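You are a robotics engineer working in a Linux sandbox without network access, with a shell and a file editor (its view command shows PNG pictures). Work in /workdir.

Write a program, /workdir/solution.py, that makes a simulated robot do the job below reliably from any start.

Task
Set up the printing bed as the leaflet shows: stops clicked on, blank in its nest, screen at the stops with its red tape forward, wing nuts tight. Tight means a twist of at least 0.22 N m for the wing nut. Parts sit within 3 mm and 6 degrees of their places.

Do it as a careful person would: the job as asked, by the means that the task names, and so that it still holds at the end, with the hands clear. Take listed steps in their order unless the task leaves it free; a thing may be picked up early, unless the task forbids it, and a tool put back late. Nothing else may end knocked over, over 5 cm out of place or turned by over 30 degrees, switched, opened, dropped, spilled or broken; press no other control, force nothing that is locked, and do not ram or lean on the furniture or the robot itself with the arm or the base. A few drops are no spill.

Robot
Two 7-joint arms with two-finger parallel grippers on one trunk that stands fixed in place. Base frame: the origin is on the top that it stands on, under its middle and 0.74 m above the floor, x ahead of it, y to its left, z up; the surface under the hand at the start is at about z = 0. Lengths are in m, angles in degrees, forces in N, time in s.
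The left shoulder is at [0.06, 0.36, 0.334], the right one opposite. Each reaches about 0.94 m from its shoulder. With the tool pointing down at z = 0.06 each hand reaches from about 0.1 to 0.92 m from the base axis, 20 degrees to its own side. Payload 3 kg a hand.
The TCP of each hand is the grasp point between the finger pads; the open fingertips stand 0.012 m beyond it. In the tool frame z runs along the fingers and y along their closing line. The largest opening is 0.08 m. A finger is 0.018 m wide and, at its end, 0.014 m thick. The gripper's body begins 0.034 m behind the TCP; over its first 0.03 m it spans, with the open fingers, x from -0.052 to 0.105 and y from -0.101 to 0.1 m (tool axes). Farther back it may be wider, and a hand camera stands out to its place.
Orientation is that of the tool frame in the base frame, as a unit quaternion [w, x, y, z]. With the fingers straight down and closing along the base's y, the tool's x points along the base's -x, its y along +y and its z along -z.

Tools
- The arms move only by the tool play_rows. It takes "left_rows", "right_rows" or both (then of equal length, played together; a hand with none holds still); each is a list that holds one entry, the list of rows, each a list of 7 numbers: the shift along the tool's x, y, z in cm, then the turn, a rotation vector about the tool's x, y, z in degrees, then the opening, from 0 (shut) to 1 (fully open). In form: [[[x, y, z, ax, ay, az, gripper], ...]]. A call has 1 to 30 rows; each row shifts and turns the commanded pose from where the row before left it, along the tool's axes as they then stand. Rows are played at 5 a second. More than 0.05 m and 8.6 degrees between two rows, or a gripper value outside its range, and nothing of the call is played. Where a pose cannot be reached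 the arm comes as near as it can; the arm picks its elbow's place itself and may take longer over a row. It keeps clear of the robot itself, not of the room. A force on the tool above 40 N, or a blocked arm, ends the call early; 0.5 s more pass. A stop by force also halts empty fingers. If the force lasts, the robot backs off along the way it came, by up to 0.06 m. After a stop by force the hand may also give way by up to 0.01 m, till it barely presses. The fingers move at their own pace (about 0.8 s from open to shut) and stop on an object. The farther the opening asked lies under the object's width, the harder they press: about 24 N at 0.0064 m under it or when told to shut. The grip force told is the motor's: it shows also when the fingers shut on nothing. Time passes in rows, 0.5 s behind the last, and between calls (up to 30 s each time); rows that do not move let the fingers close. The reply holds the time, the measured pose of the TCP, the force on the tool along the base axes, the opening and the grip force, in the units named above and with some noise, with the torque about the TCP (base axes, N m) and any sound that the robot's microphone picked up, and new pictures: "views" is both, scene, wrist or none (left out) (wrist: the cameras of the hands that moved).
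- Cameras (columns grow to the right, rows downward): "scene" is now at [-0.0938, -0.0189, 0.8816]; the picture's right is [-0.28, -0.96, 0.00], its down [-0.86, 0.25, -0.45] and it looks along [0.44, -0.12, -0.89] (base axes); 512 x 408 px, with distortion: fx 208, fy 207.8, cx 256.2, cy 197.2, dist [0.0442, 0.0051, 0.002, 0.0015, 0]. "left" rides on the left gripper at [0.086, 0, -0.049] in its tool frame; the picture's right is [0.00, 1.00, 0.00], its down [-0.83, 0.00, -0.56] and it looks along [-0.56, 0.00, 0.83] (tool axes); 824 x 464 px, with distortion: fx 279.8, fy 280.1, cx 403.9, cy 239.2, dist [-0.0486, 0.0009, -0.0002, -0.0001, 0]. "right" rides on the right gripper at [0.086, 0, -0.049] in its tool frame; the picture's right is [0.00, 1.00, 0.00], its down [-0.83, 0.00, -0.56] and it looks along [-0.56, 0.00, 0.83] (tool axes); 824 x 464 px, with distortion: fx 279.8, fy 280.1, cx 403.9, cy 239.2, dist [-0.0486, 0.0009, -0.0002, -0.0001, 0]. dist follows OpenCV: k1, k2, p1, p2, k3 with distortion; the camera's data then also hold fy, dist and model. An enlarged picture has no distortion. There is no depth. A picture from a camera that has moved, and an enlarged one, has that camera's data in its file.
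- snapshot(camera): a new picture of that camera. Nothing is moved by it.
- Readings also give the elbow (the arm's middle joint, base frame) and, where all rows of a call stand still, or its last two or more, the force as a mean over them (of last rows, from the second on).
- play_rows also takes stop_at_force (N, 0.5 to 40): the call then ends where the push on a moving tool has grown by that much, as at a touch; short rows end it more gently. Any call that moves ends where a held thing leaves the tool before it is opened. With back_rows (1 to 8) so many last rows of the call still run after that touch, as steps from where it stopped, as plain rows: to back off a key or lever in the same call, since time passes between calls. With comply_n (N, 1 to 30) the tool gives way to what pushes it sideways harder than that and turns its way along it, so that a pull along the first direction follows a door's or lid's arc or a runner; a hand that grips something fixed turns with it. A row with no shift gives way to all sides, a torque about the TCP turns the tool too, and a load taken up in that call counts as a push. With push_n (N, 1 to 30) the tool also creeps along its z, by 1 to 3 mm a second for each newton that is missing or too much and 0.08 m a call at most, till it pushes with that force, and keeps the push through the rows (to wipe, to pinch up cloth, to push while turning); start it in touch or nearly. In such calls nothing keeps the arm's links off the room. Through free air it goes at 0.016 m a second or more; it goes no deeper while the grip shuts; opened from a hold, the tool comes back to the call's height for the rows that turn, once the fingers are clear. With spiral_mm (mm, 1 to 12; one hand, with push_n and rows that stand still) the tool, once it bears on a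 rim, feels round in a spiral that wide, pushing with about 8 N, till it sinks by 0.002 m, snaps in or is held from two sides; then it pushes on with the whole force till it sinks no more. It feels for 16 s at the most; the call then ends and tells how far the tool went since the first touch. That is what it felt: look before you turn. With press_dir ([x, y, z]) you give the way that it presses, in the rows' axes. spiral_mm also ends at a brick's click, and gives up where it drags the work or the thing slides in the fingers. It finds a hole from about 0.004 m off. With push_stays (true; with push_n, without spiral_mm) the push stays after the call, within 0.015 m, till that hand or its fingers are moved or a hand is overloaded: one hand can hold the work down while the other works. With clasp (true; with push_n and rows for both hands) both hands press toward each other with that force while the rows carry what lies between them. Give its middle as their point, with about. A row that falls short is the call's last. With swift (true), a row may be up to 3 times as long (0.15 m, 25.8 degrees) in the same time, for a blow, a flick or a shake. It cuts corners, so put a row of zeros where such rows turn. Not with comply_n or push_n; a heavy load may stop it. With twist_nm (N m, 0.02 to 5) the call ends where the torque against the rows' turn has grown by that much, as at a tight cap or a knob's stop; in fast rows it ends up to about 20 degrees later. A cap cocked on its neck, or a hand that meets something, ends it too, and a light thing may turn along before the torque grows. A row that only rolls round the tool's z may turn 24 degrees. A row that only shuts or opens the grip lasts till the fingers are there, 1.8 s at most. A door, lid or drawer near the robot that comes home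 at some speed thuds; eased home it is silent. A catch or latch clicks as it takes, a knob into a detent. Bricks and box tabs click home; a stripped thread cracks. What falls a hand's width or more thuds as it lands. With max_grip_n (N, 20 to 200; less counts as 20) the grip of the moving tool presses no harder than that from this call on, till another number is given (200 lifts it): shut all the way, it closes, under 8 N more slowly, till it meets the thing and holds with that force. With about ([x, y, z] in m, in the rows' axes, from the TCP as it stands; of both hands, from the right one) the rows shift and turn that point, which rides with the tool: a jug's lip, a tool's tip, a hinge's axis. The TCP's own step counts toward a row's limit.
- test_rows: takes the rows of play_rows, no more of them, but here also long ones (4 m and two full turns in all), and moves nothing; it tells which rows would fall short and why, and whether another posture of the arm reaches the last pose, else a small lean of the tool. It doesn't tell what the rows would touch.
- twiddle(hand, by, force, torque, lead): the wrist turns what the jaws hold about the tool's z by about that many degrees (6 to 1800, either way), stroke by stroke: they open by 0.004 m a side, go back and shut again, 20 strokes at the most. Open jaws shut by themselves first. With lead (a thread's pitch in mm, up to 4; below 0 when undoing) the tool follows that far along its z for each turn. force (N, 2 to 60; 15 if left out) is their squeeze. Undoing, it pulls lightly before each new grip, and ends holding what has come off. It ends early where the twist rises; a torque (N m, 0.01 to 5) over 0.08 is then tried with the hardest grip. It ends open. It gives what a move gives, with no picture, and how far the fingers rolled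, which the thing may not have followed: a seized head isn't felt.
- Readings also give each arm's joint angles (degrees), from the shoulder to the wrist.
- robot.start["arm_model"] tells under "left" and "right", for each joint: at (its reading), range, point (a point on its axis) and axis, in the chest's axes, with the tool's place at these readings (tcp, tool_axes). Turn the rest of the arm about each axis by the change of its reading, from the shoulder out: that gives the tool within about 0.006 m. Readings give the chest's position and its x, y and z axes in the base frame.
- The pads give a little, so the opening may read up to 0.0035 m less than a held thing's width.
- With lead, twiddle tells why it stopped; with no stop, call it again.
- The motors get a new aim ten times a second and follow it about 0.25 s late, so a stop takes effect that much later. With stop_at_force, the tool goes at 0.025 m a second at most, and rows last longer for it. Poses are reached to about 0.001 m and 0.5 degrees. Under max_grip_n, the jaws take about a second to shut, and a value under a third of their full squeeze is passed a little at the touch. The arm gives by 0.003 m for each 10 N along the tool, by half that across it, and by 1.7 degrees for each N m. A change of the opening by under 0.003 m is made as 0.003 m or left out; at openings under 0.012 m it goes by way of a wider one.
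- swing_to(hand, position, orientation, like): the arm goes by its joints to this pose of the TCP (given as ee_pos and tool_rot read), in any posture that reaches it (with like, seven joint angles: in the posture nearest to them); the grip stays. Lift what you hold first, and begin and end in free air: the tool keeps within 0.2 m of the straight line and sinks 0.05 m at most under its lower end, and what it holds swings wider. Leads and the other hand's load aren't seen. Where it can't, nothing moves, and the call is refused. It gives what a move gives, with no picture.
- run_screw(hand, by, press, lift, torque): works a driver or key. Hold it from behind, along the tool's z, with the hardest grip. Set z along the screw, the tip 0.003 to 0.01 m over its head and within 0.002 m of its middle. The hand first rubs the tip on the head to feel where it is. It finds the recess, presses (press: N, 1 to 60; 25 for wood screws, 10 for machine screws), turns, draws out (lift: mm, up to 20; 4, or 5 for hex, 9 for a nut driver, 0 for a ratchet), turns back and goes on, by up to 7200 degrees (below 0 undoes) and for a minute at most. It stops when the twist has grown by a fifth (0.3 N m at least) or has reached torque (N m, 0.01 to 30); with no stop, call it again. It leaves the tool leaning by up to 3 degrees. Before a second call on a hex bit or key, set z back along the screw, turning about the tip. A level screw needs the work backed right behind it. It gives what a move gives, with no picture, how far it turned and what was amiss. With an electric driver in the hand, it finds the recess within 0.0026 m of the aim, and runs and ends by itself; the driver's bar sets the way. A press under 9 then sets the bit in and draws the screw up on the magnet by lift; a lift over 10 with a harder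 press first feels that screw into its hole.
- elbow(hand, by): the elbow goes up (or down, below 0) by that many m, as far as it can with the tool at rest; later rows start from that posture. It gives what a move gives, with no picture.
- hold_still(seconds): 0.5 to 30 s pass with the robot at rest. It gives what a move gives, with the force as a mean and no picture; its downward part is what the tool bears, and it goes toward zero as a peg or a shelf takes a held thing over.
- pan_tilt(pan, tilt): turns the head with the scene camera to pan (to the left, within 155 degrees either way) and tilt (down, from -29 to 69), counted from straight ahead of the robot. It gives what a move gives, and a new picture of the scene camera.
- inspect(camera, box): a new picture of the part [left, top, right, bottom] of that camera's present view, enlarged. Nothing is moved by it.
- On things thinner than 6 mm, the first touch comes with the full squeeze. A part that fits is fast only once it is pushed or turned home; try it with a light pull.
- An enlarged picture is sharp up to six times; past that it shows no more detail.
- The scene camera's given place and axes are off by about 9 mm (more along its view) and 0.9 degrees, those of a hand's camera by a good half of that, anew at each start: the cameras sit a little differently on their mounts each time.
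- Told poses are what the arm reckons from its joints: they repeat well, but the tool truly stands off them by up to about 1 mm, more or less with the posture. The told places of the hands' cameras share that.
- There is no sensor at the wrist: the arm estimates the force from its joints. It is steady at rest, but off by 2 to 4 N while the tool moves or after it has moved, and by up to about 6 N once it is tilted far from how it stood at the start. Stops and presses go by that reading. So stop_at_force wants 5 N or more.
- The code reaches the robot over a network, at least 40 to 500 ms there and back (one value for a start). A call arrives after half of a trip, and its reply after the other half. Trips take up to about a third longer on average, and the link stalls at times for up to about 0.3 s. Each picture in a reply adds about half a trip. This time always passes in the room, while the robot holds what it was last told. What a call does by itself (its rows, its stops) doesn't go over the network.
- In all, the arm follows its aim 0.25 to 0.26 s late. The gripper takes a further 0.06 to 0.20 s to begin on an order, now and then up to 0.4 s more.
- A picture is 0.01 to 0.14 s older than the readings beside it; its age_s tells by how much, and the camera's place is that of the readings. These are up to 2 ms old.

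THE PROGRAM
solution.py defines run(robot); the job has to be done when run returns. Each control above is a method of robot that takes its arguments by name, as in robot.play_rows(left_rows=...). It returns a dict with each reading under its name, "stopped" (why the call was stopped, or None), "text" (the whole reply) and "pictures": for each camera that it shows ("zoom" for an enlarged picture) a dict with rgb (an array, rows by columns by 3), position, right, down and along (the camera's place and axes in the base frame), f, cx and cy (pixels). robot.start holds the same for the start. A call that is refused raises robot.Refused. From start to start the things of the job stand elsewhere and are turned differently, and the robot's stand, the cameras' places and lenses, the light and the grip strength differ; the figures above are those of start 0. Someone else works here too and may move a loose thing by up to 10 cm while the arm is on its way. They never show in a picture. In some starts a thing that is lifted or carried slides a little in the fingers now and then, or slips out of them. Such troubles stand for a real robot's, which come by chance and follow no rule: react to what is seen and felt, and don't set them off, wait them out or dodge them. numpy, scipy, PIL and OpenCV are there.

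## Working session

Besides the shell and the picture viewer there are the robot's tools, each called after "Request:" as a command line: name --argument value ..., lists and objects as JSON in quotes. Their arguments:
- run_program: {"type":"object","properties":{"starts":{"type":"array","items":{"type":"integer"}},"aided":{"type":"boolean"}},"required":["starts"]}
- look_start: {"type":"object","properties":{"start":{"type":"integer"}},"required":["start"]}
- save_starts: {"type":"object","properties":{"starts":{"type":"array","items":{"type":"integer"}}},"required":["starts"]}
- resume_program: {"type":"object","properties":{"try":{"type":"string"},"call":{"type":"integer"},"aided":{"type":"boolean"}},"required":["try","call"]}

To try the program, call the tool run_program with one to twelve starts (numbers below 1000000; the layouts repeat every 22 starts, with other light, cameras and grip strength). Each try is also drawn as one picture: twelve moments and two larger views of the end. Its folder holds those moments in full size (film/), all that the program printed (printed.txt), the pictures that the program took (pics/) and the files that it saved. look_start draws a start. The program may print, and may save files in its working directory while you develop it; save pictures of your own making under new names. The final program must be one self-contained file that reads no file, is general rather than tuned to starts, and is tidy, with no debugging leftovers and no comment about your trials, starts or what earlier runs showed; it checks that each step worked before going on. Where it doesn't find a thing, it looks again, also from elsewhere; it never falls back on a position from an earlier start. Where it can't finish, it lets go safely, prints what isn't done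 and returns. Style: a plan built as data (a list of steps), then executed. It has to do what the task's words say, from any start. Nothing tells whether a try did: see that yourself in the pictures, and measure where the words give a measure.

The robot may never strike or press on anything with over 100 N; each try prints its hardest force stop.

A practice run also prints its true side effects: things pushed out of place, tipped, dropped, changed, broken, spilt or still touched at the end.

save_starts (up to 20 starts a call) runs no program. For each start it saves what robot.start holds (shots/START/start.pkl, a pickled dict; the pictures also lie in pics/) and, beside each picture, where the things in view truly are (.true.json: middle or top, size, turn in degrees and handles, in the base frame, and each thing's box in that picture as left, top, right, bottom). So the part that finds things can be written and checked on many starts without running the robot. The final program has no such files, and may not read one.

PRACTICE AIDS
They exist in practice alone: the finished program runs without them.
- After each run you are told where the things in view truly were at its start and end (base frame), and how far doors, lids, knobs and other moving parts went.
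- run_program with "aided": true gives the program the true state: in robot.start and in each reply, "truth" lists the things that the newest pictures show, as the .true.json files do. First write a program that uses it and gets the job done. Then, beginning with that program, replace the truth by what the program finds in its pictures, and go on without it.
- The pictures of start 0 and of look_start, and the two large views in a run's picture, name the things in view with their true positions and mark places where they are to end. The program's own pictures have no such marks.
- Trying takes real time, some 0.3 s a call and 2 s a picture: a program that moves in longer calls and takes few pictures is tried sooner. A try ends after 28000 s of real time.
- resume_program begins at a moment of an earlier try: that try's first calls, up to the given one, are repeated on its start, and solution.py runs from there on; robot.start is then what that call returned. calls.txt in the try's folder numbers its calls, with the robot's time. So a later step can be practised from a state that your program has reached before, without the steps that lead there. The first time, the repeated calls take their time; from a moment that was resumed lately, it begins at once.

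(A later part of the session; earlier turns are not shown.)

```bash
cd /workdir && ls . src dev && cat build.sh && wc -l src/*.py && cat src/00* src/10_geometry.py src/20_parts.py
```

```text
.:
__pycache__
build.sh
dev
mont.py
pics
runs
shots
solution.py
src
start0

dev:
col.py
debug.py
devlib.py
load.py
meas.py
meas2.py
t_find.py
t_fit.py
t_land.py
t_plan.py
t_reach.py
t_tape.py
x1.py
x2.py
x3.py
x4.py
x5.py

src:
10_geometry.py
20_parts.py
25_kinds.py
30_view.py
35_fit.py
36_find.py
40_arm.py
50_plan.py
60_crew.py
#!/bin/bash
cd /workdir
if [ -z "$1" ]; then cat src/*.py > solution.py; else cat src/[0-8]*.py "$@" > solution.py; fi
python3 -m py_compile solution.py
  171 src/10_geometry.py
   50 src/20_parts.py
  102 src/25_kinds.py
  119 src/30_view.py
   43 src/35_fit.py
  154 src/36_find.py
  174 src/40_arm.py
  107 src/50_plan.py
  217 src/60_crew.py
 1137 total
import functools
import itertools
from typing import NamedTuple

import cv2
import numpy as np
from scipy import ndimage
from scipy.spatial import ConvexHull
from scipy.spatial.transform import Rotation

MM = 0.001
X, Y, Z = np.eye(3)


# ---------------------------------------------------------------- poses and solids

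def shift(x=0.0, y=0.0, z=0.0):
    pose = np.eye(4)
    pose[:3, 3] = x, y, z
    return pose


def turn(axis, degrees):
    pose = np.eye(4)
    pose[:3, :3] = Rotation.from_rotvec(np.radians(degrees) * np.asarray(axis)).as_matrix()
    return pose


def nudge(step):
    """The pose made of a shift (m) and a rotation vector (rad)."""
    pose = shift(*step[:3])
    pose[:3, :3] = Rotation.from_rotvec(step[3:]).as_matrix()
    return pose


def step_of(pose):
    return np.r_[pose[:3, 3], Rotation.from_matrix(pose[:3, :3]).as_rotvec()]


def inverse(pose):
    return np.linalg.inv(pose)


def moved(pose, points):
    return np.asarray(points, float) @ pose[:3, :3].T + pose[:3, 3]


def flat(x, y, yaw, z=0.0):
    return shift(x, y, z) @ turn(Z, yaw)


def yaw_of(pose):
    return float(np.degrees(np.arctan2(pose[1, 0], pose[0, 0])))


def apart(a, b):
    """Distance (m) and angle (degrees) between two poses."""
    step = step_of(inverse(a) @ b)
    return np.linalg.norm(step[:3]), np.degrees(np.linalg.norm(step[3:]))


def angle_between(a, b):
    return float(np.degrees(np.arccos(np.clip(np.dot(a, b), -1, 1))))


def tool_at(point, yaw, pitch=0.0):
    """Fingers down; a positive pitch leans the hand so that its camera rises."""
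    return flat(point[0], point[1], yaw, point[2]) @ turn(Y, 180 + pitch)


def raised(pose, height):
    return shift(z=height) @ pose


class Solid:
    """A convex body, given by its corners in mm. Of a plain one only the outline shows."""

    def __init__(self, corners, plain=False):
        points = np.asarray(corners, float) * MM
        hull = ConvexHull(points)
        self.corners = points[hull.vertices]
        self.planes = np.unique(hull.equations.round(7), axis=0)
        edges = []
        for face, (triangle, others) in enumerate(zip(hull.simplices, hull.neighbors)):
            for k, other in enumerate(others):
                first, second = hull.equations[face, :3], hull.equations[other, :3]
                if face < other and first @ second < 0.9999:
                    edges.append([*points[np.delete(triangle, k)], first, second])
        self.edges = np.array(edges)
        self.creases = ((self.edges[:, 2] * self.edges[:, 3]).sum(1) < 0.8) & (not plain)

    def distance(self, points):
        return (points @ self.planes[:, :3].T + self.planes[:, 3]).max(-1)

    def hides(self, points, eye):
        start = points @ self.planes[:, :3].T + self.planes[:, 3] + 0.03 * MM
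        rate = (eye - points) @ self.planes[:, :3].T
        cut = -start / np.where(np.abs(rate) < 1e-12, 1e-12, rate)
        enter = np.where(rate <= -1e-12, cut, 0).max(1)
        leave = np.where(rate > -1e-12, cut, 1).min(1)
        return np.maximum(enter, 0) < np.minimum(leave, 1)


def box(x0, x1, y0, y1, z0, z1, plain=False):
    return Solid(list(itertools.product((x0, x1), (y0, y1), (z0, z1))), plain)


def circle(x, y, z, radius, sides=32):
    a = np.arange(sides) * 2 * np.pi / sides
    return np.c_[x + radius * np.cos(a), y + radius * np.sin(a), np.full(sides, z)]


def post(x, y, radius, z0, z1, chamfer=0.0):
    rings = [(z0, radius), (z1 - chamfer, radius), (z1, radius - chamfer)]
    return Solid(np.vstack([circle(x, y, z, r) for z, r in rings]), plain=chamfer > 0)


def oblong(x0, x1, y0, y1, z):
    return [(x0, y0, z), (x1, y0, z), (x1, y1, z), (x0, y1, z)]


def rim(corners, normal):
    """Edges of a closed line (mm) that is drawn on a face with this normal."""
    points = np.asarray(corners, float) * MM
    normals = np.tile(np.asarray(normal, float), (len(points), 1))
    return np.stack([points, np.roll(points, 1, 0), normals, normals], 1)


class Shape:
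    """Convex solids and lines on their faces."""

    def __init__(self, solids, rims=()):
        self.solids, self.rims = list(solids), list(rims)
        self.corners = np.vstack([s.corners for s in solids])
        self.edges = np.concatenate([s.edges for s in solids] + list(rims))
        self.drawn = np.concatenate([s.creases for s in solids] + [np.ones(len(r), bool) for r in rims])

    def joined(self, other, pose):
        """This shape with another one on it."""
        solids = [Solid(moved(pose, s.corners) / MM, not s.creases.any()) for s in other.solids]
        rims = [np.concatenate([moved(pose, r[:, :2]), r[:, 2:] @ pose[:3, :3].T], 1) for r in other.rims]
        return Shape(self.solids + solids, self.rims + rims)

    def marked(self, line):
        """This shape with nothing drawn but the given line."""
        shape = Shape(self.solids, [line])
        shape.edges, shape.drawn = line, np.ones(len(line), bool)
        return shape

    def distance(self, points):
        return np.min([s.distance(points) for s in self.solids], 0)

    def hides(self, points, eye):
        return np.any([s.hides(points, eye) for s in self.solids], 0)

    def outline(self, eye, spacing):
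        """Points on the edges that show from the eye, and the edges' directions there."""
        start, end, first, second = self.edges.transpose(1, 0, 2)
        front = ((eye - start) * first).sum(1) > 0, ((eye - start) * second).sum(1) > 0
        seen = (front[0] != front[1]) | (front[0] & self.drawn)
        if not seen.any():
            return np.zeros((0, 3)), np.zeros((0, 3))
        start, along = start[seen], (end - start)[seen]
        length = np.linalg.norm(along, axis=1)
        ends = np.cumsum(length)
        marks = np.arange(spacing / 2, ends[-1], spacing)
        edge = np.searchsorted(ends, marks)
        share = 1 - (ends[edge] - marks) / length[edge]
        points = start[edge] + along[edge] * share[:, None]
        free = ~self.hides(points, eye)
        return points[free], (along / length[:, None])[edge][free]


# ---------------------------------------------------------------- the parts (mm)
# The bed's frame: origin on the bench under the nest's middle, the rail toward +y.

PLATE, PADS, RAIL, PIN_TOP, STUD_TOP = 21.0, 27.8, 47.0, 35.0, 74.0
PINS = [(-104.6, 0.0), (-60.0, -74.6), (60.0, -74.6)]
STUDS = [(-60.0, 78.1), (60.0, 78.1)]
HEEL, BLOCK = 21.0, 12.0
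SIDES = (-1, 1)

BED = Shape(
    [box(-138.9, 138.9, -92.4, 115.7, 0, PLATE, plain=True), box(-109.8, 109.8, 66, 110.7, PLATE, RAIL - 0.4)]
    + [box(a * 60.85, a * 63.8, -31.3, 31.3, PLATE, PLATE + 2.45, plain=True) for a in SIDES]
    + [box(a * 20.1, a * 60.85, b * 28.3, b * 31.3, PLATE, PLATE + 2.45, plain=True) for a in SIDES for b in SIDES]
    + [box(a * 79.2, a * 92.8, b * 49.2, b * 62.8, PLATE, PADS - 0.2, plain=True) for a in SIDES for b in SIDES]
    + [post(x, y, 3, PLATE, PIN_TOP - 0.5, chamfer=1) for x, y in PINS]
    + [post(x, y, 3, RAIL, STUD_TOP - 0.8, chamfer=1) for x, y in STUDS]
    + [post(x, y + HEEL, 3, RAIL, RAIL + 10.5, chamfer=1) for x, y in STUDS])

STOP = Shape([post(0, 0, 9, -10, 10)], [rim(circle(0, 0, 10 * a, 3.2), a * Z) for a in SIDES])

BLANK = Shape([box(-59.9, 59.9, -27.4, 27.4, -2.4, 2.4)])

TAPE = rim(oblong(-25, 25, -64, -48, 10), Z)[::2]
SCREEN = Shape([box(-95, 95, a * 47, a * 65, -10, 10) for a in SIDES]
               + [box(a * 77, a * 95, -47, 47, -10, 10) for a in SIDES]
               + [box(-80, 80, -50, 50, -9.9, -9.2, plain=True)],
               [rim(oblong(-69, 69, -38.5, 38.5, -9.2), Z), TAPE])

HEEL_HOLE = rim(circle(0, HEEL, 5, 3.5), Z)
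STRAP = Shape([Solid(np.vstack([circle(9 * a, 27 * b, 5 * c, 3, 16)
                                for a in SIDES for b in SIDES for c in SIDES]), plain=True)],
              [rim(circle(0, 0, 5, 3.5), Z), HEEL_HOLE])

# A wing nut's frame: origin in the middle of its seat, z up the bore, the wings along y.
WING = [(6.5, 2.1), (17.6, 8.4), (17.6, 17.8), (16.8, 19.7), (14.8, 20.6), (10.9, 20.6), (6.8, 11.6)]
NUT = Shape([post(0, 0, 7.5, 0, 12)]
            + [Solid([(1.9 * b, a * y, z) for y, z in WING for b in SIDES]) for a in SIDES],
            [rim(circle(0, 0, 12, 3.4), Z), rim(circle(0, 0, 0, 3.4), -Z)])


def hand_shape(opening):
    """Fingers, body, side box and camera in the tool frame, for an opening in m."""
    gap = opening / MM / 2
    fingers = [box(-9, 9, a * gap, a * (gap + 14), -9, 12) for a in SIDES]
    knuckles = [box(-10, 10, a * (gap + 8), a * (gap + 25), -34, -9) for a in SIDES]
    return Shape(fingers + knuckles + [
        box(-20, 20, -101, 101, -60, -34), box(-28, 28, -104, 104, -110, -60),
        box(-52, -25, -22, 22, -85, -46), box(80, 106, -16, 16, -85, -50), box(25, 113, -16, 16, -105, -63)])cat: 'src/00*': No such file or directory
```

```bash
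cd /workdir && cat src/25_kinds.py src/30_view.py src/35_fit.py
```

```text
# ---------------------------------------------------------------- how the parts lie, look and are held

def at(x, y, z):
    return shift(x * MM, y * MM, z * MM)


class Grasp(NamedTuple):
    """The tool's pose over a resting part, the width held and the opening on the way there."""
    tool: np.ndarray
    width: float
    gape: float
    use: str
    pitch: float
    cost: float


def pinches(x, y, tips, yaws, pitches, width, spare, use, put_pitch=None, cost=0.0):
    """Grasps whose lowest finger corner stands `tips` mm high, over the point x, y."""
    grasps = []
    for yaw, pitch in itertools.product(yaws, pitches):
        sine, cosine = np.sin(np.radians(pitch)), np.cos(np.radians(pitch))
        ahead = (12 * sine - 9 * np.sign(pitch) * cosine) * min(1.0, abs(pitch) / 45)
        tool = at(x, y, 0) @ turn(Z, yaw) @ tool_at(np.array([ahead, 0, tips + 12 * cosine + 9 * abs(sine)]) * MM, 0, pitch)
        grasps.append(Grasp(tool, width * MM, (width + spare) * MM, use,
                            pitch if put_pitch is None else put_pitch, cost + abs(pitch) / 30))
    return grasps


class Lie(NamedTuple):
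    """A way to rest: the part's pose on its support, the turn after which it looks the same, its grasps."""
    pose: np.ndarray
    period: float
    grasps: list


class Kind(NamedTuple):
    """`patch` is where its colour shows from above: half length, half width and height in mm."""
    name: str
    shape: Shape
    colour: str
    patch: tuple
    lies: list
    mark: Shape = None


ROUND = range(0, 360, 30)
TILTS = (0, -15, 15, 30, 42)

BEDS = Kind("bed", BED, "plate", (139, 104, 21), [Lie(np.eye(4), 360, [])])

STOPS = Kind("stop", STOP, "orange", (9, 9, 12), [
    Lie(at(0, 0, 10), 0, pinches(0, 0, 7.5, ROUND, [0], 18, 20, "fit")
        + pinches(0, 0, 4, ROUND, [35], 18, 20, "shunt")),
    Lie(at(0, 0, 9) @ turn(Y, 90), 180,
        pinches(0, 0, 1.5, (0, 180), [45], 18, 20, "right", put_pitch=-28)
        + pinches(0, 0, 1.5, (0, 180), [-28], 18, 20, "right", put_pitch=45)
        + pinches(0, 0, 2, (0, 90, 180, 270), [0, 30], 19, 20, "shunt"))])

BLANKS = Kind("blank", BLANK, "white", (60, 27.5, 5), [
    Lie(at(0, 0, 2.5), 180, pinches(0, 0, 0.5, (0, 180), [0], 55, 22, "fit")
        + pinches(0, 0, 0.5, (0, 180), [-15, 20, 40], 55, 22, "shunt"))])

SCREENS = Kind("screen", SCREEN, "blue", (69, 38.5, 1), [
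    Lie(at(0, 0, 10), 180, pinches(0, -56, 3.5, (0, 180), (0, -15, 15, 30), 18, 22, "fit")
        + pinches(0, 56, 3.5, (0, 180), (0, 25), 18, 22, "shunt"))], SCREEN.marked(TAPE))

STRAPS = Kind("strap", STRAP, "black", (12, 30, 8), [
    Lie(at(0, 0, 5), 180, pinches(0, 0, 2, (90, 270), (0, -15, 15, 30), 24, 22, "fit")
        + pinches(0, 0, 1.5, (90, 270), [42], 24, 22, "shunt")
        + pinches(0, 0, 2, (0, 180), (0, 30), 60, 18, "shunt"))], STRAP.marked(HEEL_HOLE))

NUTS = Kind("wing nut", NUT, "metal", (12, 12, 9), [
    Lie(np.eye(4), 180, pinches(0, 0, 3.5, (90, 270), [0], 15, 22, "fit")
        + pinches(0, 0, 6, (0, 180), (0, 35), 36, 20, "shunt")
        + pinches(0, 0, 2, (90, 270), [35], 15, 22, "shunt")),
    Lie(at(-10.5, 0, 7.5) @ turn(Y, 90), 360,
        pinches(2.5, 0, 1.5, [0], [45, 38], 36, 20, "right", put_pitch=-27)
        + pinches(2.5, 0, 1.5, [180], [-27], 36, 20, "right", put_pitch=43, cost=0.5)
        + pinches(2.5, 0, 1.5, (0, 180), TILTS, 36, 20, "shunt")
        + pinches(-2, 0, 2, (90, 270), (0, 20, 40), 18, 22, "shunt", cost=2))])

PARTS = (SCREENS, BLANKS, STRAPS, STOPS, NUTS)


class Thing:
    """A part that rests somewhere; `frame` stands under it on its support."""

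    def __init__(self, kind, lie, frame, quality=0.0):
        self.kind, self.lie, self.frame, self.quality = kind, lie, frame, quality

    @property
    def pose(self):
        return self.frame @ self.lie.pose

    @property
    def corners(self):
        return moved(self.pose, self.kind.shape.corners)

    def distance(self, point):
        return float(np.linalg.norm(self.frame[:2, 3] - point[:2]))


# ---------------------------------------------------------------- pictures and edge fitting

def told_pose(picture):
    u, _, v = np.linalg.svd(np.c_[picture["right"], picture["down"], picture["along"]])
    pose = shift(*picture["position"])
    pose[:3, :3] = u @ v
    return pose


class View:
    """A picture with its camera. `fix` is the camera's true seat in its told frame."""

    def __init__(self, picture, fix=np.eye(4), blockers=()):
        self.rgb = cv2.GaussianBlur(np.asarray(picture["rgb"], np.float32), (0, 0), 0.8)
        self.size = np.array(self.rgb.shape[1::-1])
        self.told, self.fix = told_pose(picture), fix
        self.focal = np.array([picture["f"], picture.get("fy", picture["f"])])
        self.centre = np.array([picture["cx"], picture["cy"]]) - 0.5
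        self.bend = np.asarray(picture.get("dist", np.zeros(5)), float)
        self.blockers = list(blockers)

    @property
    def pose(self):
        return self.told @ self.fix

    def pixels(self, local):
        """Pixels of points in the camera's frame; far off for what it cannot see."""
        depth = np.maximum(local[..., 2], 1e-6)
        x, y = local[..., 0] / depth, local[..., 1] / depth
        r2 = np.minimum(x * x + y * y, 5.0)
        k1, k2, p1, p2, k3 = self.bend
        gain = 1 + r2 * (k1 + r2 * (k2 + r2 * k3))
        bent = np.stack([x * gain + 2 * p1 * x * y + p2 * (r2 + 2 * x * x),
                         y * gain + 2 * p2 * x * y + p1 * (r2 + 2 * y * y)], -1)
        return np.where(r2[..., None] < 5.0, bent * self.focal + self.centre, -1e4)

    def project(self, points):
        return self.pixels(moved(inverse(self.pose), points))

    def inside(self, pixels, margin=2):
        return ((pixels >= margin) & (pixels <= self.size - 1 - margin)).all(-1)

    def blocked(self, points, more=()):
        hidden = np.zeros(len(points), bool)
        for shape, pose in [*self.blockers, *more]:
            back = inverse(pose)
            hidden |= shape.hides(moved(back, points), moved(back, self.pose[:3, 3]))
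        return hidden

    def colours(self, pixels):
        grid = pixels.reshape(len(pixels), -1, 2).astype(np.float32)
        taken = cv2.remap(self.rgb, grid, None, cv2.INTER_LINEAR, borderMode=cv2.BORDER_REPLICATE)
        return taken.reshape(*pixels.shape[:-1], 3)

    def scale(self, point):
        """Pixels per metre at this point."""
        return self.focal[0] / max(moved(inverse(self.pose), point)[2], 0.03)


class Edges:
    """Where a shape's edges should show in a view, and where they do show."""

    STEP = 0.5

    def __init__(self, view, shape, pose, reach, others=()):
        self.view = view
        scale = view.scale(pose[:3, 3])
        self.grain = max(1.0, scale * 0.2 * MM)
        reach = float(np.clip(reach * scale, 2.0, 40.0))
        points, along = shape.outline(moved(inverse(pose), view.pose[:3, 3]), 4 / scale)
        pixels = view.project(moved(pose, points))
        keep = view.inside(pixels, reach + 2)
        keep[keep] = ~view.blocked(moved(pose, points[keep]), others)
        self.points, pixels = points[keep], pixels[keep]
        tangent = view.project(moved(pose, self.points + along[keep] * 1e-4)) - pixels
        tangent /= np.linalg.norm(tangent, axis=1, keepdims=True) + 1e-12
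        self.normal = tangent[:, ::-1] * [1, -1]
        self.found, self.strength, self.off = pixels, np.zeros(len(pixels)), np.zeros(len(pixels))
        if len(pixels):
            self.search(pixels, tangent, reach)

    def search(self, pixels, tangent, reach):
        span = np.arange(-reach - 1.5, reach + 1.51, self.STEP)
        line = pixels[:, None] + span[:, None] * self.normal[:, None]
        profile = sum(self.view.colours(line + k * tangent[:, None]) for k in (-1.5, 0, 1.5)) / 3
        slope = np.linalg.norm(profile[:, 4:] - profile[:, :-4], axis=2)
        level = profile.mean((1, 2))[:, None] + 30
        slope, span = slope / level, span[2:-2]
        peak = (slope[:, 1:-1] >= slope[:, :-2]) & (slope[:, 1:-1] >= slope[:, 2:])
        merit = peak * np.sqrt(slope[:, 1:-1]) * np.exp(-0.5 * (span[1:-1] / (0.7 * reach)) ** 2)
        best, row = merit.argmax(1) + 1, np.arange(len(pixels))
        before, top, after = slope[row, best - 1], slope[row, best], slope[row, best + 1]
        fine = np.clip(0.5 * (before - after) / (before - 2 * top + after - 1e-9), -0.5, 0.5)
        self.off = span[best] + fine * self.STEP
        self.found = pixels + self.off[:, None] * self.normal
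        self.strength = np.clip((top - 0.04) / 0.16, 0, 1) * (merit.max(1) > 0)

    def misses(self, pose, fix=None):
        camera = self.view.pose if fix is None else self.view.told @ fix
        pixels = self.view.pixels(moved(inverse(camera) @ pose, self.points))
        return ((pixels - self.found) * self.normal).sum(1)


def robust_step(misses, strength, start, spread, width):
    """Least squares that ignores outliers and keeps each unknown within about its spread."""
    free = np.flatnonzero(spread > 0)
    values = start.copy()
    base = misses(values)
    probes = np.eye(len(values))[free] * 1e-5
    slopes = np.stack([(misses(values + p) - base) / 1e-5 for p in probes], 1)
    step = np.zeros(len(free))
    for loosen in (3, 2, 1, 1, 1):
        weight = strength / (1 + ((base + slopes @ step) / (width * loosen)) ** 2) ** 2 / 4
        normal = slopes.T @ (slopes * weight[:, None]) + np.diag(spread[free] ** -2.0)
        step = -np.linalg.solve(normal, slopes.T @ (weight * base) + start[free] / spread[free] ** 2)
    values[free] += step
    return values


ON_BENCH = np.array([0.02, 0.02, 0, 0, 0, 0.5])


class Fit:
    """A shape's pose, drawn to the edges in some views. It may move about `frame` by `spread`."""

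    def __init__(self, views, shape, pose, spread=ON_BENCH, reaches=(5, 3, 1.5, 0.8), frame=None, others=()):
        frame = shift(*pose[:3, 3]) if frame is None else frame
        within, values = inverse(frame) @ pose, np.zeros(6)
        self.pose, self.quality, self.count = pose, 0.0, 0
        for reach in reaches:
            edges = [Edges(view, shape, self.pose, reach * MM, others) for view in views]
            strength = np.concatenate([e.strength for e in edges])
            if len(strength) < 8:
                return

            def misses(step):
                return np.concatenate([e.misses(frame @ nudge(step) @ within) / e.grain for e in edges])

            values = robust_step(misses, strength, values, spread, max(0.8, 0.6 * reach))
            self.pose = frame @ nudge(values) @ within
        self.count = len(strength)
        self.quality = float(np.mean(strength * np.exp(-0.5 * (misses(values) / 0.8) ** 2)))


def calibrate(views, bed, doubt):
    """The bed's pose and the camera's true seat that together explain views from several sides."""
    spread = np.r_[doubt, doubt, 0.0003, 0.002, 0.002, 5 * doubt, [0.005] * 3, [0.012] * 3]
    values = np.zeros(12)
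    for reach in (8, 6, 4, 2.5, 1.5, 1, 1):
        edges = [Edges(view, BED, bed @ nudge(values[:6]), reach * MM) for view in views]

        def misses(step):
            return np.concatenate([e.misses(bed @ nudge(step[:6]), nudge(step[6:])) for e in edges])

        strength = np.concatenate([e.strength for e in edges])
        values = robust_step(misses, strength, values, spread, max(0.7, 0.6 * reach))
        for view in views:
            view.fix = nudge(values[6:])
    quality = float(np.mean(strength * np.exp(-0.5 * (misses(values) / 0.8) ** 2)))
    return bed @ nudge(values[:6]), nudge(values[6:]), quality
```

```bash
cd /workdir && cat src/36_find.py src/40_arm.py
```

```text
# ---------------------------------------------------------------- finding things by their colour

CELL = 2 * MM


def ramp(values, low, high):
    return np.clip((values - low) / (high - low), 0, 1)


def tones(rgb):
    """Warmth, greenness and lightness, as logarithms."""
    red, green, blue = np.moveaxis(np.log(rgb + 8), -1, 0)
    return np.stack([(red - blue) / 2, green - (red + blue) / 2, green], -1)


def bench_tone(view):
    pixels = tones(view.rgb[::4, ::4]).reshape(-1, 3)
    warmth = np.percentile(pixels[:, 0], 80)
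    return np.median(pixels[np.abs(pixels[:, 0] - warmth) < 0.09], 0)


def evidence(colour, tone):
    """How well tones, taken against the bench's, suit a colour."""
    warm, green, light = np.moveaxis(tone, -1, 0)
    grey = ramp(warm, -0.1, -0.2) * ramp(warm, -0.54, -0.44)
    return {
        "plate": lambda: grey * ramp(green, 0.015, 0.045) * ramp(light, -0.6, -0.3),
        "blue": lambda: ramp(warm, -0.42, -0.54),
        "white": lambda: grey * ramp(light, 0.25, 0.5) * ramp(green, 0.07, 0.04),
        "black": lambda: grey * ramp(light, 0.1, -0.15) * ramp(green, 0.06, 0.03),
        "orange": lambda: ramp(warm, 0.05, 0.13) * ramp(green, -0.25, -0.15),
        "metal": lambda: ramp(warm, -0.06, -0.16) * ramp(warm, -0.5, -0.42) * ramp(np.abs(green), 0.06, 0.035),
        "bench": lambda: ramp(np.abs(warm), 0.11, 0.07) * ramp(np.abs(green), 0.07, 0.045),
    }[colour]()


def ground(area, cell, z):
    """A level grid of points (x by y by 3) over the area x0, x1, y0, y1."""
    x, y = np.meshgrid(np.arange(*area[:2], cell), np.arange(*area[2:], cell), indexing="ij")
    return np.stack([x, y, np.full_like(x, z)], -1)


def covered(view, bodies, margin):
    """The part of the picture that these bodies take up."""
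    mask = np.zeros(view.rgb.shape[:2], np.uint8)
    for shape, pose in bodies:
        for solid in shape.solids:
            pixels = view.project(moved(pose, solid.corners))
            pixels = pixels[(np.abs(pixels) < 5000).all(1)]
            if len(pixels) > 2:
                cv2.fillConvexPoly(mask, cv2.convexHull(pixels.round().astype(np.int32)), 1)
    return cv2.dilate(mask, np.ones((2 * margin + 1,) * 2, np.uint8))


def from_above(view, points, known):
    """The tones at the points, taken against the bench's, and which points show beside the known bodies."""
    pixels = view.project(points)
    shown = view.inside(pixels)
    column, row = np.where(shown[..., None], pixels, 0).round().astype(int).transpose(2, 0, 1)
    shown &= covered(view, [*view.blockers, *known], 4)[row, column] == 0
    return tones(view.colours(pixels)) - bench_tone(view), shown


def stencil(kind, yaw):
    """Weights over the kind's patch of colour and over a band round it."""
    length, width = np.array(kind.patch[:2]) * MM
    reach = np.ceil((np.hypot(length, width) + 20 * MM) / CELL) * CELL
    points = moved(turn(Z, -yaw), ground((-reach, reach + CELL / 2) * 2, CELL, 0))
    x, y = points[..., 0], points[..., 1]
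    beyond = np.hypot(x, y) - length if length == width else np.maximum(np.abs(x) - length, np.abs(y) - width)
    inner, outer = beyond < 0, (beyond > 9 * MM) & (beyond < 18 * MM)
    if kind is BEDS:
        rail = (np.abs(x) < 105 * MM) & (np.abs(y - 76 * MM) < 18 * MM)
        inner, outer = inner & ~rail & ((np.abs(x) > 105 * MM) | (y < 40 * MM)), outer | rail
    return np.float32(inner / inner.sum()), np.float32(outer / outer.sum())


def sightings(view, kind, area, least, known=()):
    """Places in the area, best first, where the view shows a patch like this kind's: score, point, yaw."""
    points = ground(area, CELL, kind.patch[2] * MM)
    tone, shown = from_above(view, points, known)
    shade = np.float32(evidence(kind.colour, tone) * shown)
    stray = np.float32(shade + 0.35 * (1 - ramp(tone[..., 0], -0.15, -0.08) * shown))
    step = 360 if kind.patch[0] == kind.patch[1] else 7.5 if kind.patch[0] > 50 else 15
    yaws = np.arange(0, kind.lies[0].period or 360, step)
    scores = np.array([cv2.filter2D(shade, -1, inner) - cv2.filter2D(stray, -1, outer)
                       for inner, outer in (stencil(kind, yaw) for yaw in yaws)])
    best, found = ndimage.gaussian_filter(scores.max(0), 0.7), []
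    while best.max() > least and len(found) < 8:
        place = np.unravel_index(best.argmax(), best.shape)
        found.append((best[place], points[place], yaws[scores[:, place[0], place[1]].argmax()]))
        best[np.linalg.norm(points - points[place], axis=2) < (min(kind.patch[:2]) + 12) * MM] = -1
    return found


def settle(views, thing, reaches, others=(), sink=0.0):
    """The thing, drawn to its edges while it stays on its support or within about `sink` of it."""
    spread = np.array([0.02, 0.02, sink, 0, 0, 0.5 if thing.lie.period else 0])
    fit = Fit(views, thing.kind.shape, thing.pose, spread, reaches, thing.frame, others)
    return Thing(thing.kind, thing.lie, fit.pose @ inverse(thing.lie.pose), fit.quality)


def oriented(views, thing, others=()):
    """Of a thing and its half-turned twin, the one whose mark shows."""
    if thing.kind.mark is None:
        return thing
    twins = [thing, Thing(thing.kind, thing.lie, thing.frame @ turn(Z, 180), thing.quality)]
    return max(twins, key=lambda twin: Fit(views, thing.kind.mark, twin.pose, np.full(6, 1e-4), (0.6,), None, others).quality)


def recognise(view, kind, frames, others=()):
    """The best way in which a thing of this kind, resting at about one of the frames, explains the view."""
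    guesses = []
    for frame, lie in itertools.product(frames, kind.lies):
        yaws = range(0, lie.period or 1, 30) if kind.patch[0] == kind.patch[1] else [0]
        guesses += [Thing(kind, lie, frame @ turn(Z, yaw)) for yaw in yaws]
    size = max(kind.patch[:2]) / 10
    guesses = [settle([view], guess, (4 + size, 3 + size / 2, 2.5), others) for guess in guesses]
    guesses = sorted(guesses, key=lambda guess: -guess.quality)[:3]
    guesses = [settle([view], guess, (3, 2, 1.2, 0.8), others, sink=1.5 * MM) for guess in guesses]
    return oriented([view], max(guesses, key=lambda guess: guess.quality), others)


class Land:
    """The bench as the views show it: its walls, and a bound on the height of whatever else stands on it."""

    AREA, CELL = (-0.2, 1.1, -1.2, 1.4), 0.01

    def __init__(self, views, known):
        points = ground(self.AREA, self.CELL, 0)
        bare = seen = np.zeros(points.shape[:2], bool)
        for view in views:
            tone, shown = from_above(view, points, known)
            bare, seen = bare | shown & (evidence("bench", tone) > 0.3), seen | shown
        square = np.ones((3, 3), bool)
        bare = ndimage.binary_opening(ndimage.binary_closing(bare), square)
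        labels, _ = ndimage.label(bare | ~seen & ndimage.binary_fill_holes(seen))
        bare &= labels == np.bincount(labels[bare]).argmax()
        x, y = points[bare].T[:2] / MM
        (right, left), front = np.percentile(y, [0.1, 99.9]), x.max()
        self.walls = Shape([box(-300, 1500, left, left + 500, 0, 1500), box(-300, 1500, right - 500, right, 0, 1500),
                            box(front, front + 500, -1500, 1500, 0, 1500)])
        taken = ndimage.binary_opening(seen & ~bare & (points[..., 0] > 0.25), square)
        broad = ndimage.binary_opening(taken, np.ones((12, 12), bool))
        leaning = np.minimum(1.45 * self.CELL * np.cumsum(broad, 0), 0.28) * broad
        height = np.maximum(0.03 * (taken & ~ndimage.binary_dilation(broad, square, 2)), leaning)
        levels = np.arange(0, 0.46, self.CELL)
        self.field = self.CELL * (ndimage.distance_transform_edt(levels >= height[..., None]) - 0.7)

    def gaps(self, points):
        cells = (points - [*self.AREA[::2], 0]) / self.CELL
        return ndimage.map_coordinates(self.field, np.moveaxis(cells, -1, 0), order=1, mode="nearest")


# ---------------------------------------------------------------- the arms

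class Chain:
    """An arm's kinematics, for many postures at once."""

    def __init__(self, model, chest):
        self.zero = np.radians(model["at"])
        self.low, self.high = np.radians(model["range"]).T
        self.points = moved(chest, model["point"])
        self.axes = np.array(model["axis"]) @ chest[:3, :3].T
        self.axes /= np.linalg.norm(self.axes, axis=1, keepdims=True)
        self.tool = shift(*moved(chest, model["tcp"]))
        self.tool[:3, :3] = Rotation.from_matrix(chest[:3, :3] @ np.array(model["tool_axes"]).T).as_matrix()

    def forward(self, joints):
        pose = np.tile(np.eye(4), (len(joints), 1, 1))
        points, axes = [], []
        for k, (point, axis) in enumerate(zip(self.points, self.axes)):
            points.append(pose[:, :3, :3] @ point + pose[:, :3, 3])
            axes.append(pose[:, :3, :3] @ axis)
            angle, cross = (joints[:, k] - self.zero[k])[:, None, None], np.cross(np.eye(3), axis)
            link = np.tile(np.eye(4), (len(joints), 1, 1))
            link[:, :3, :3] += np.sin(angle) * cross + (1 - np.cos(angle)) * (cross @ cross)
            link[:, :3, 3] = point - link[:, :3, :3] @ point
            pose = pose @ link
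        return pose @ self.tool, np.stack(points, 1), np.stack(axes, 1)

    def solve(self, goals, joints, rounds, pull=0.0):
        """Postures near the given ones that reach the goals, and which of them do."""
        margin = np.radians(3)
        for k in range(rounds + 1):
            tool, points, axes = self.forward(joints)
            twist = Rotation.from_matrix(goals[:, :3, :3] @ tool[:, :3, :3].transpose(0, 2, 1)).as_rotvec()
            error = np.c_[goals[:, :3, 3] - tool[:, :3, 3], 0.3 * twist]
            if k == rounds:
                return joints, np.linalg.norm(error, axis=1) < 1.5 * MM
            rates = np.concatenate([np.cross(axes, tool[:, None, :3, 3] - points), 0.3 * axes], 2)
            wish = -joints * [0, 0, 1, 0, 1, 0, 0] * pull * (k < rounds - 5)
            error -= np.einsum("nji,nj->ni", rates, wish)
            gains = np.linalg.solve(rates.transpose(0, 2, 1) @ rates + 4e-4 * np.eye(6), error[..., None])
            step = wish + (rates @ gains)[..., 0]
            step *= np.minimum(1, 0.5 / (np.abs(step).max(1, keepdims=True) + 1e-9))
            joints = np.clip(joints + step, self.low + margin, self.high - margin)

    def seeds(self, goals):
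        """Postures to begin from for each goal: elbow up and out to either side, wrist wound either way."""
        reach = goals[:, :3, 3] - 0.2 * goals[:, :3, 2] - self.points[0]
        heading = np.degrees(np.arctan2(reach[:, 1], reach[:, 0])) * self.axes[0, 2]
        kinds = np.array([[-0.7 * swivel, lean, swivel, 135, 0.5 * swivel, 55, roll]
                          for swivel, lean in ((0, 0), (-35, 0), (35, 0), (-75, 30), (75, 30), (-75, -50), (75, -50))
                          for roll in (-150, -45, 60)])
        return np.radians(kinds + heading[:, None, None] * np.eye(7)[0])

    def strain(self, joints):
        room = np.minimum(joints - self.low, self.high - joints)
        return np.exp(-room / np.radians(8)).sum(1) * 3 + (joints[:, [2, 4]] ** 2).sum(1) * 0.25

    def balls(self, joints):
        """Centres and radii of balls that cover the arm: the first seven its pedestal."""
        tool, points, axes = self.forward(joints)
        shoulder, upper, elbow, wrist, flange = (points[:, k] for k in (0, 2, 3, 4, 6))
        fore = axes[:, 4] * np.sign(((wrist - elbow) * axes[:, 4]).sum(1))[:, None]
        along = tool[:, :3, 2]
        balls = [(shoulder - [0, 0, drop], r) for drop, r in ((0.3, 0.08), (0.23, 0.07), (0.15, 0.065), (0.07, 0.07))]
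        balls += [(shoulder + axes[:, 1] * side, 0.065) for side in (-0.065, 0, 0.065)]
        balls += [(shoulder + (upper - shoulder) * k, 0.062) for k in (0.35, 0.65, 0.95)]
        balls += [(elbow + axes[:, 3] * side, 0.065) for side in (-0.05, 0.05)]
        balls += [(wrist - fore * back, 0.068) for back in (0.3, 0.2, 0.1)]
        balls += [(wrist, 0.075), (flange - along * 0.13, 0.055), (flange - along * 0.04, 0.06)]
        return np.stack([b for b, _ in balls], 1), np.array([r for _, r in balls])


class Arm:
    """`pose` is where the tool was last read, `aim` where it was last sent."""

    def __init__(self, robot, name):
        start = robot.start
        self.robot, self.name, self.heard = robot, name, ""
        chest = shift(*start["chest position"])
        chest[:3, :3] = np.array(start["chest axes"]).T
        self.chain = Chain(start["arm_model"][name], chest)
        self.read(start)
        self.aim, self.opening = self.pose, self.width
        self.lens = start["pictures"][name]
        self.mount, self.fix = inverse(self.pose) @ told_pose(self.lens), np.eye(4)
        self.home = tool_at((0.38, self.chain.points[0, 1], 0.6), 0, 20)
        seed = self.chain.seeds(self.home[None])[:, 1]
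        self.home_joints = self.chain.solve(self.home[None], seed, 40, pull=0.05)[0][0]

    def read(self, reply):
        w, x, y, z = reply[f"{self.name}_tool_rot"]
        self.pose = shift(*reply[f"{self.name}_ee_pos"])
        self.pose[:3, :3] = Rotation.from_quat([x, y, z, w]).as_matrix()
        self.joints = np.radians(reply[f"{self.name}_joint angles"])
        self.width = reply[f"{self.name}_gripper_width"]
        self.force = np.array(reply[f"{self.name}_wrist_force"])
        self.heard += "".join(line for line in reply["text"].splitlines() if line.startswith("heard"))
        return reply

    def row(self, step=np.eye(4), opening=None):
        values = step_of(step)
        opening = self.opening if opening is None else opening
        return [*(values[:3] * 100).tolist(), *np.degrees(values[3:]).tolist(), float(np.clip(opening / 0.08, 0, 1))]

    def line(self, start, goal, stride=0.04, degrees=8.0):
        """Rows that lead straight from one pose to another."""
        distance, angle = apart(start, goal)
        count = max(1, int(np.ceil(max(distance / stride, angle / degrees))))
        whole = step_of(inverse(start) @ goal)
        poses = [nudge(whole * k / count) for k in range(count + 1)]
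        return [self.row(inverse(a) @ b) for a, b in zip(poses, poses[1:])]

    def play(self, rows, **options):
        for k in range(0, len(rows), 30):
            reply = self.read(self.robot.play_rows(**{f"{self.name}_rows": [rows[k:k + 30]]}, views="none", **options))
            for row in rows[k:k + 30]:
                self.aim = self.aim @ nudge(np.r_[np.array(row[:3]) / 100, np.radians(row[3:6])])
            if reply["stopped"]:
                self.aim = self.pose
                break
        return reply

    def move(self, goal, stride=0.04, **options):
        return self.play(self.line(self.aim, goal, stride), **options)

    def creep(self, goal, **options):
        """A short move that allows for how far the tool stands off its aim."""
        return self.move(goal @ inverse(self.pose) @ self.aim, 0.01, **options)

    def grip(self, opening):
        self.opening = opening
        return self.play([self.row()] * 2)

    def rest(self, seconds=0.5):
        return self.read(self.robot.hold_still(seconds=seconds))

    def reaches(self, poses):
        rows = [self.row(inverse(a) @ b) for a, b in zip([self.aim, *poses], poses)]
        return "short" not in self.robot.test_rows(**{f"{self.name}_rows": [rows]})["text"]

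    def swing(self, goal, joints):
        x, y, z, w = Rotation.from_matrix(goal[:3, :3]).as_quat().tolist()
        try:
            reply = self.robot.swing_to(hand=self.name, position=goal[:3, 3].tolist(), orientation=[w, x, y, z],
                                        like=np.degrees(joints).tolist())
        except self.robot.Refused:
            return False
        self.read(reply)
        self.aim = self.pose if reply["stopped"] else goal
        return not reply["stopped"]

    def view(self, picture):
        """The picture with the tool's pose at its taking; the fingers hide what is behind them."""
        view = View(picture, self.fix)
        view.tool = view.told @ inverse(self.mount)
        view.blockers = [(Shape(hand_shape(max(self.width - 2 * MM, 0)).solids[:6]), view.tool)]
        return view

    def look(self):
        return self.view(self.robot.snapshot(camera=self.name)["pictures"][self.name])

    def look_at(self, points):
        """An enlarged picture of these points."""
        lens = View(self.lens)
        pixels = lens.pixels(moved(inverse(self.pose @ self.mount @ self.fix), points))
        low, high = np.clip(pixels.min(0) - 10, 0, lens.size), np.clip(pixels.max(0) + 10, 0, lens.size)
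        span = max(*((high - low) / lens.size), 1 / 5) * lens.size
        if span[0] > 0.8 * lens.size[0]:
            return self.look()
        corner = np.clip((low + high - span) / 2, 0, lens.size - span)
        frame = np.r_[corner, corner + span].astype(int).tolist()
        return self.view(self.robot.inspect(camera=self.name, box=frame)["pictures"]["zoom"])
```

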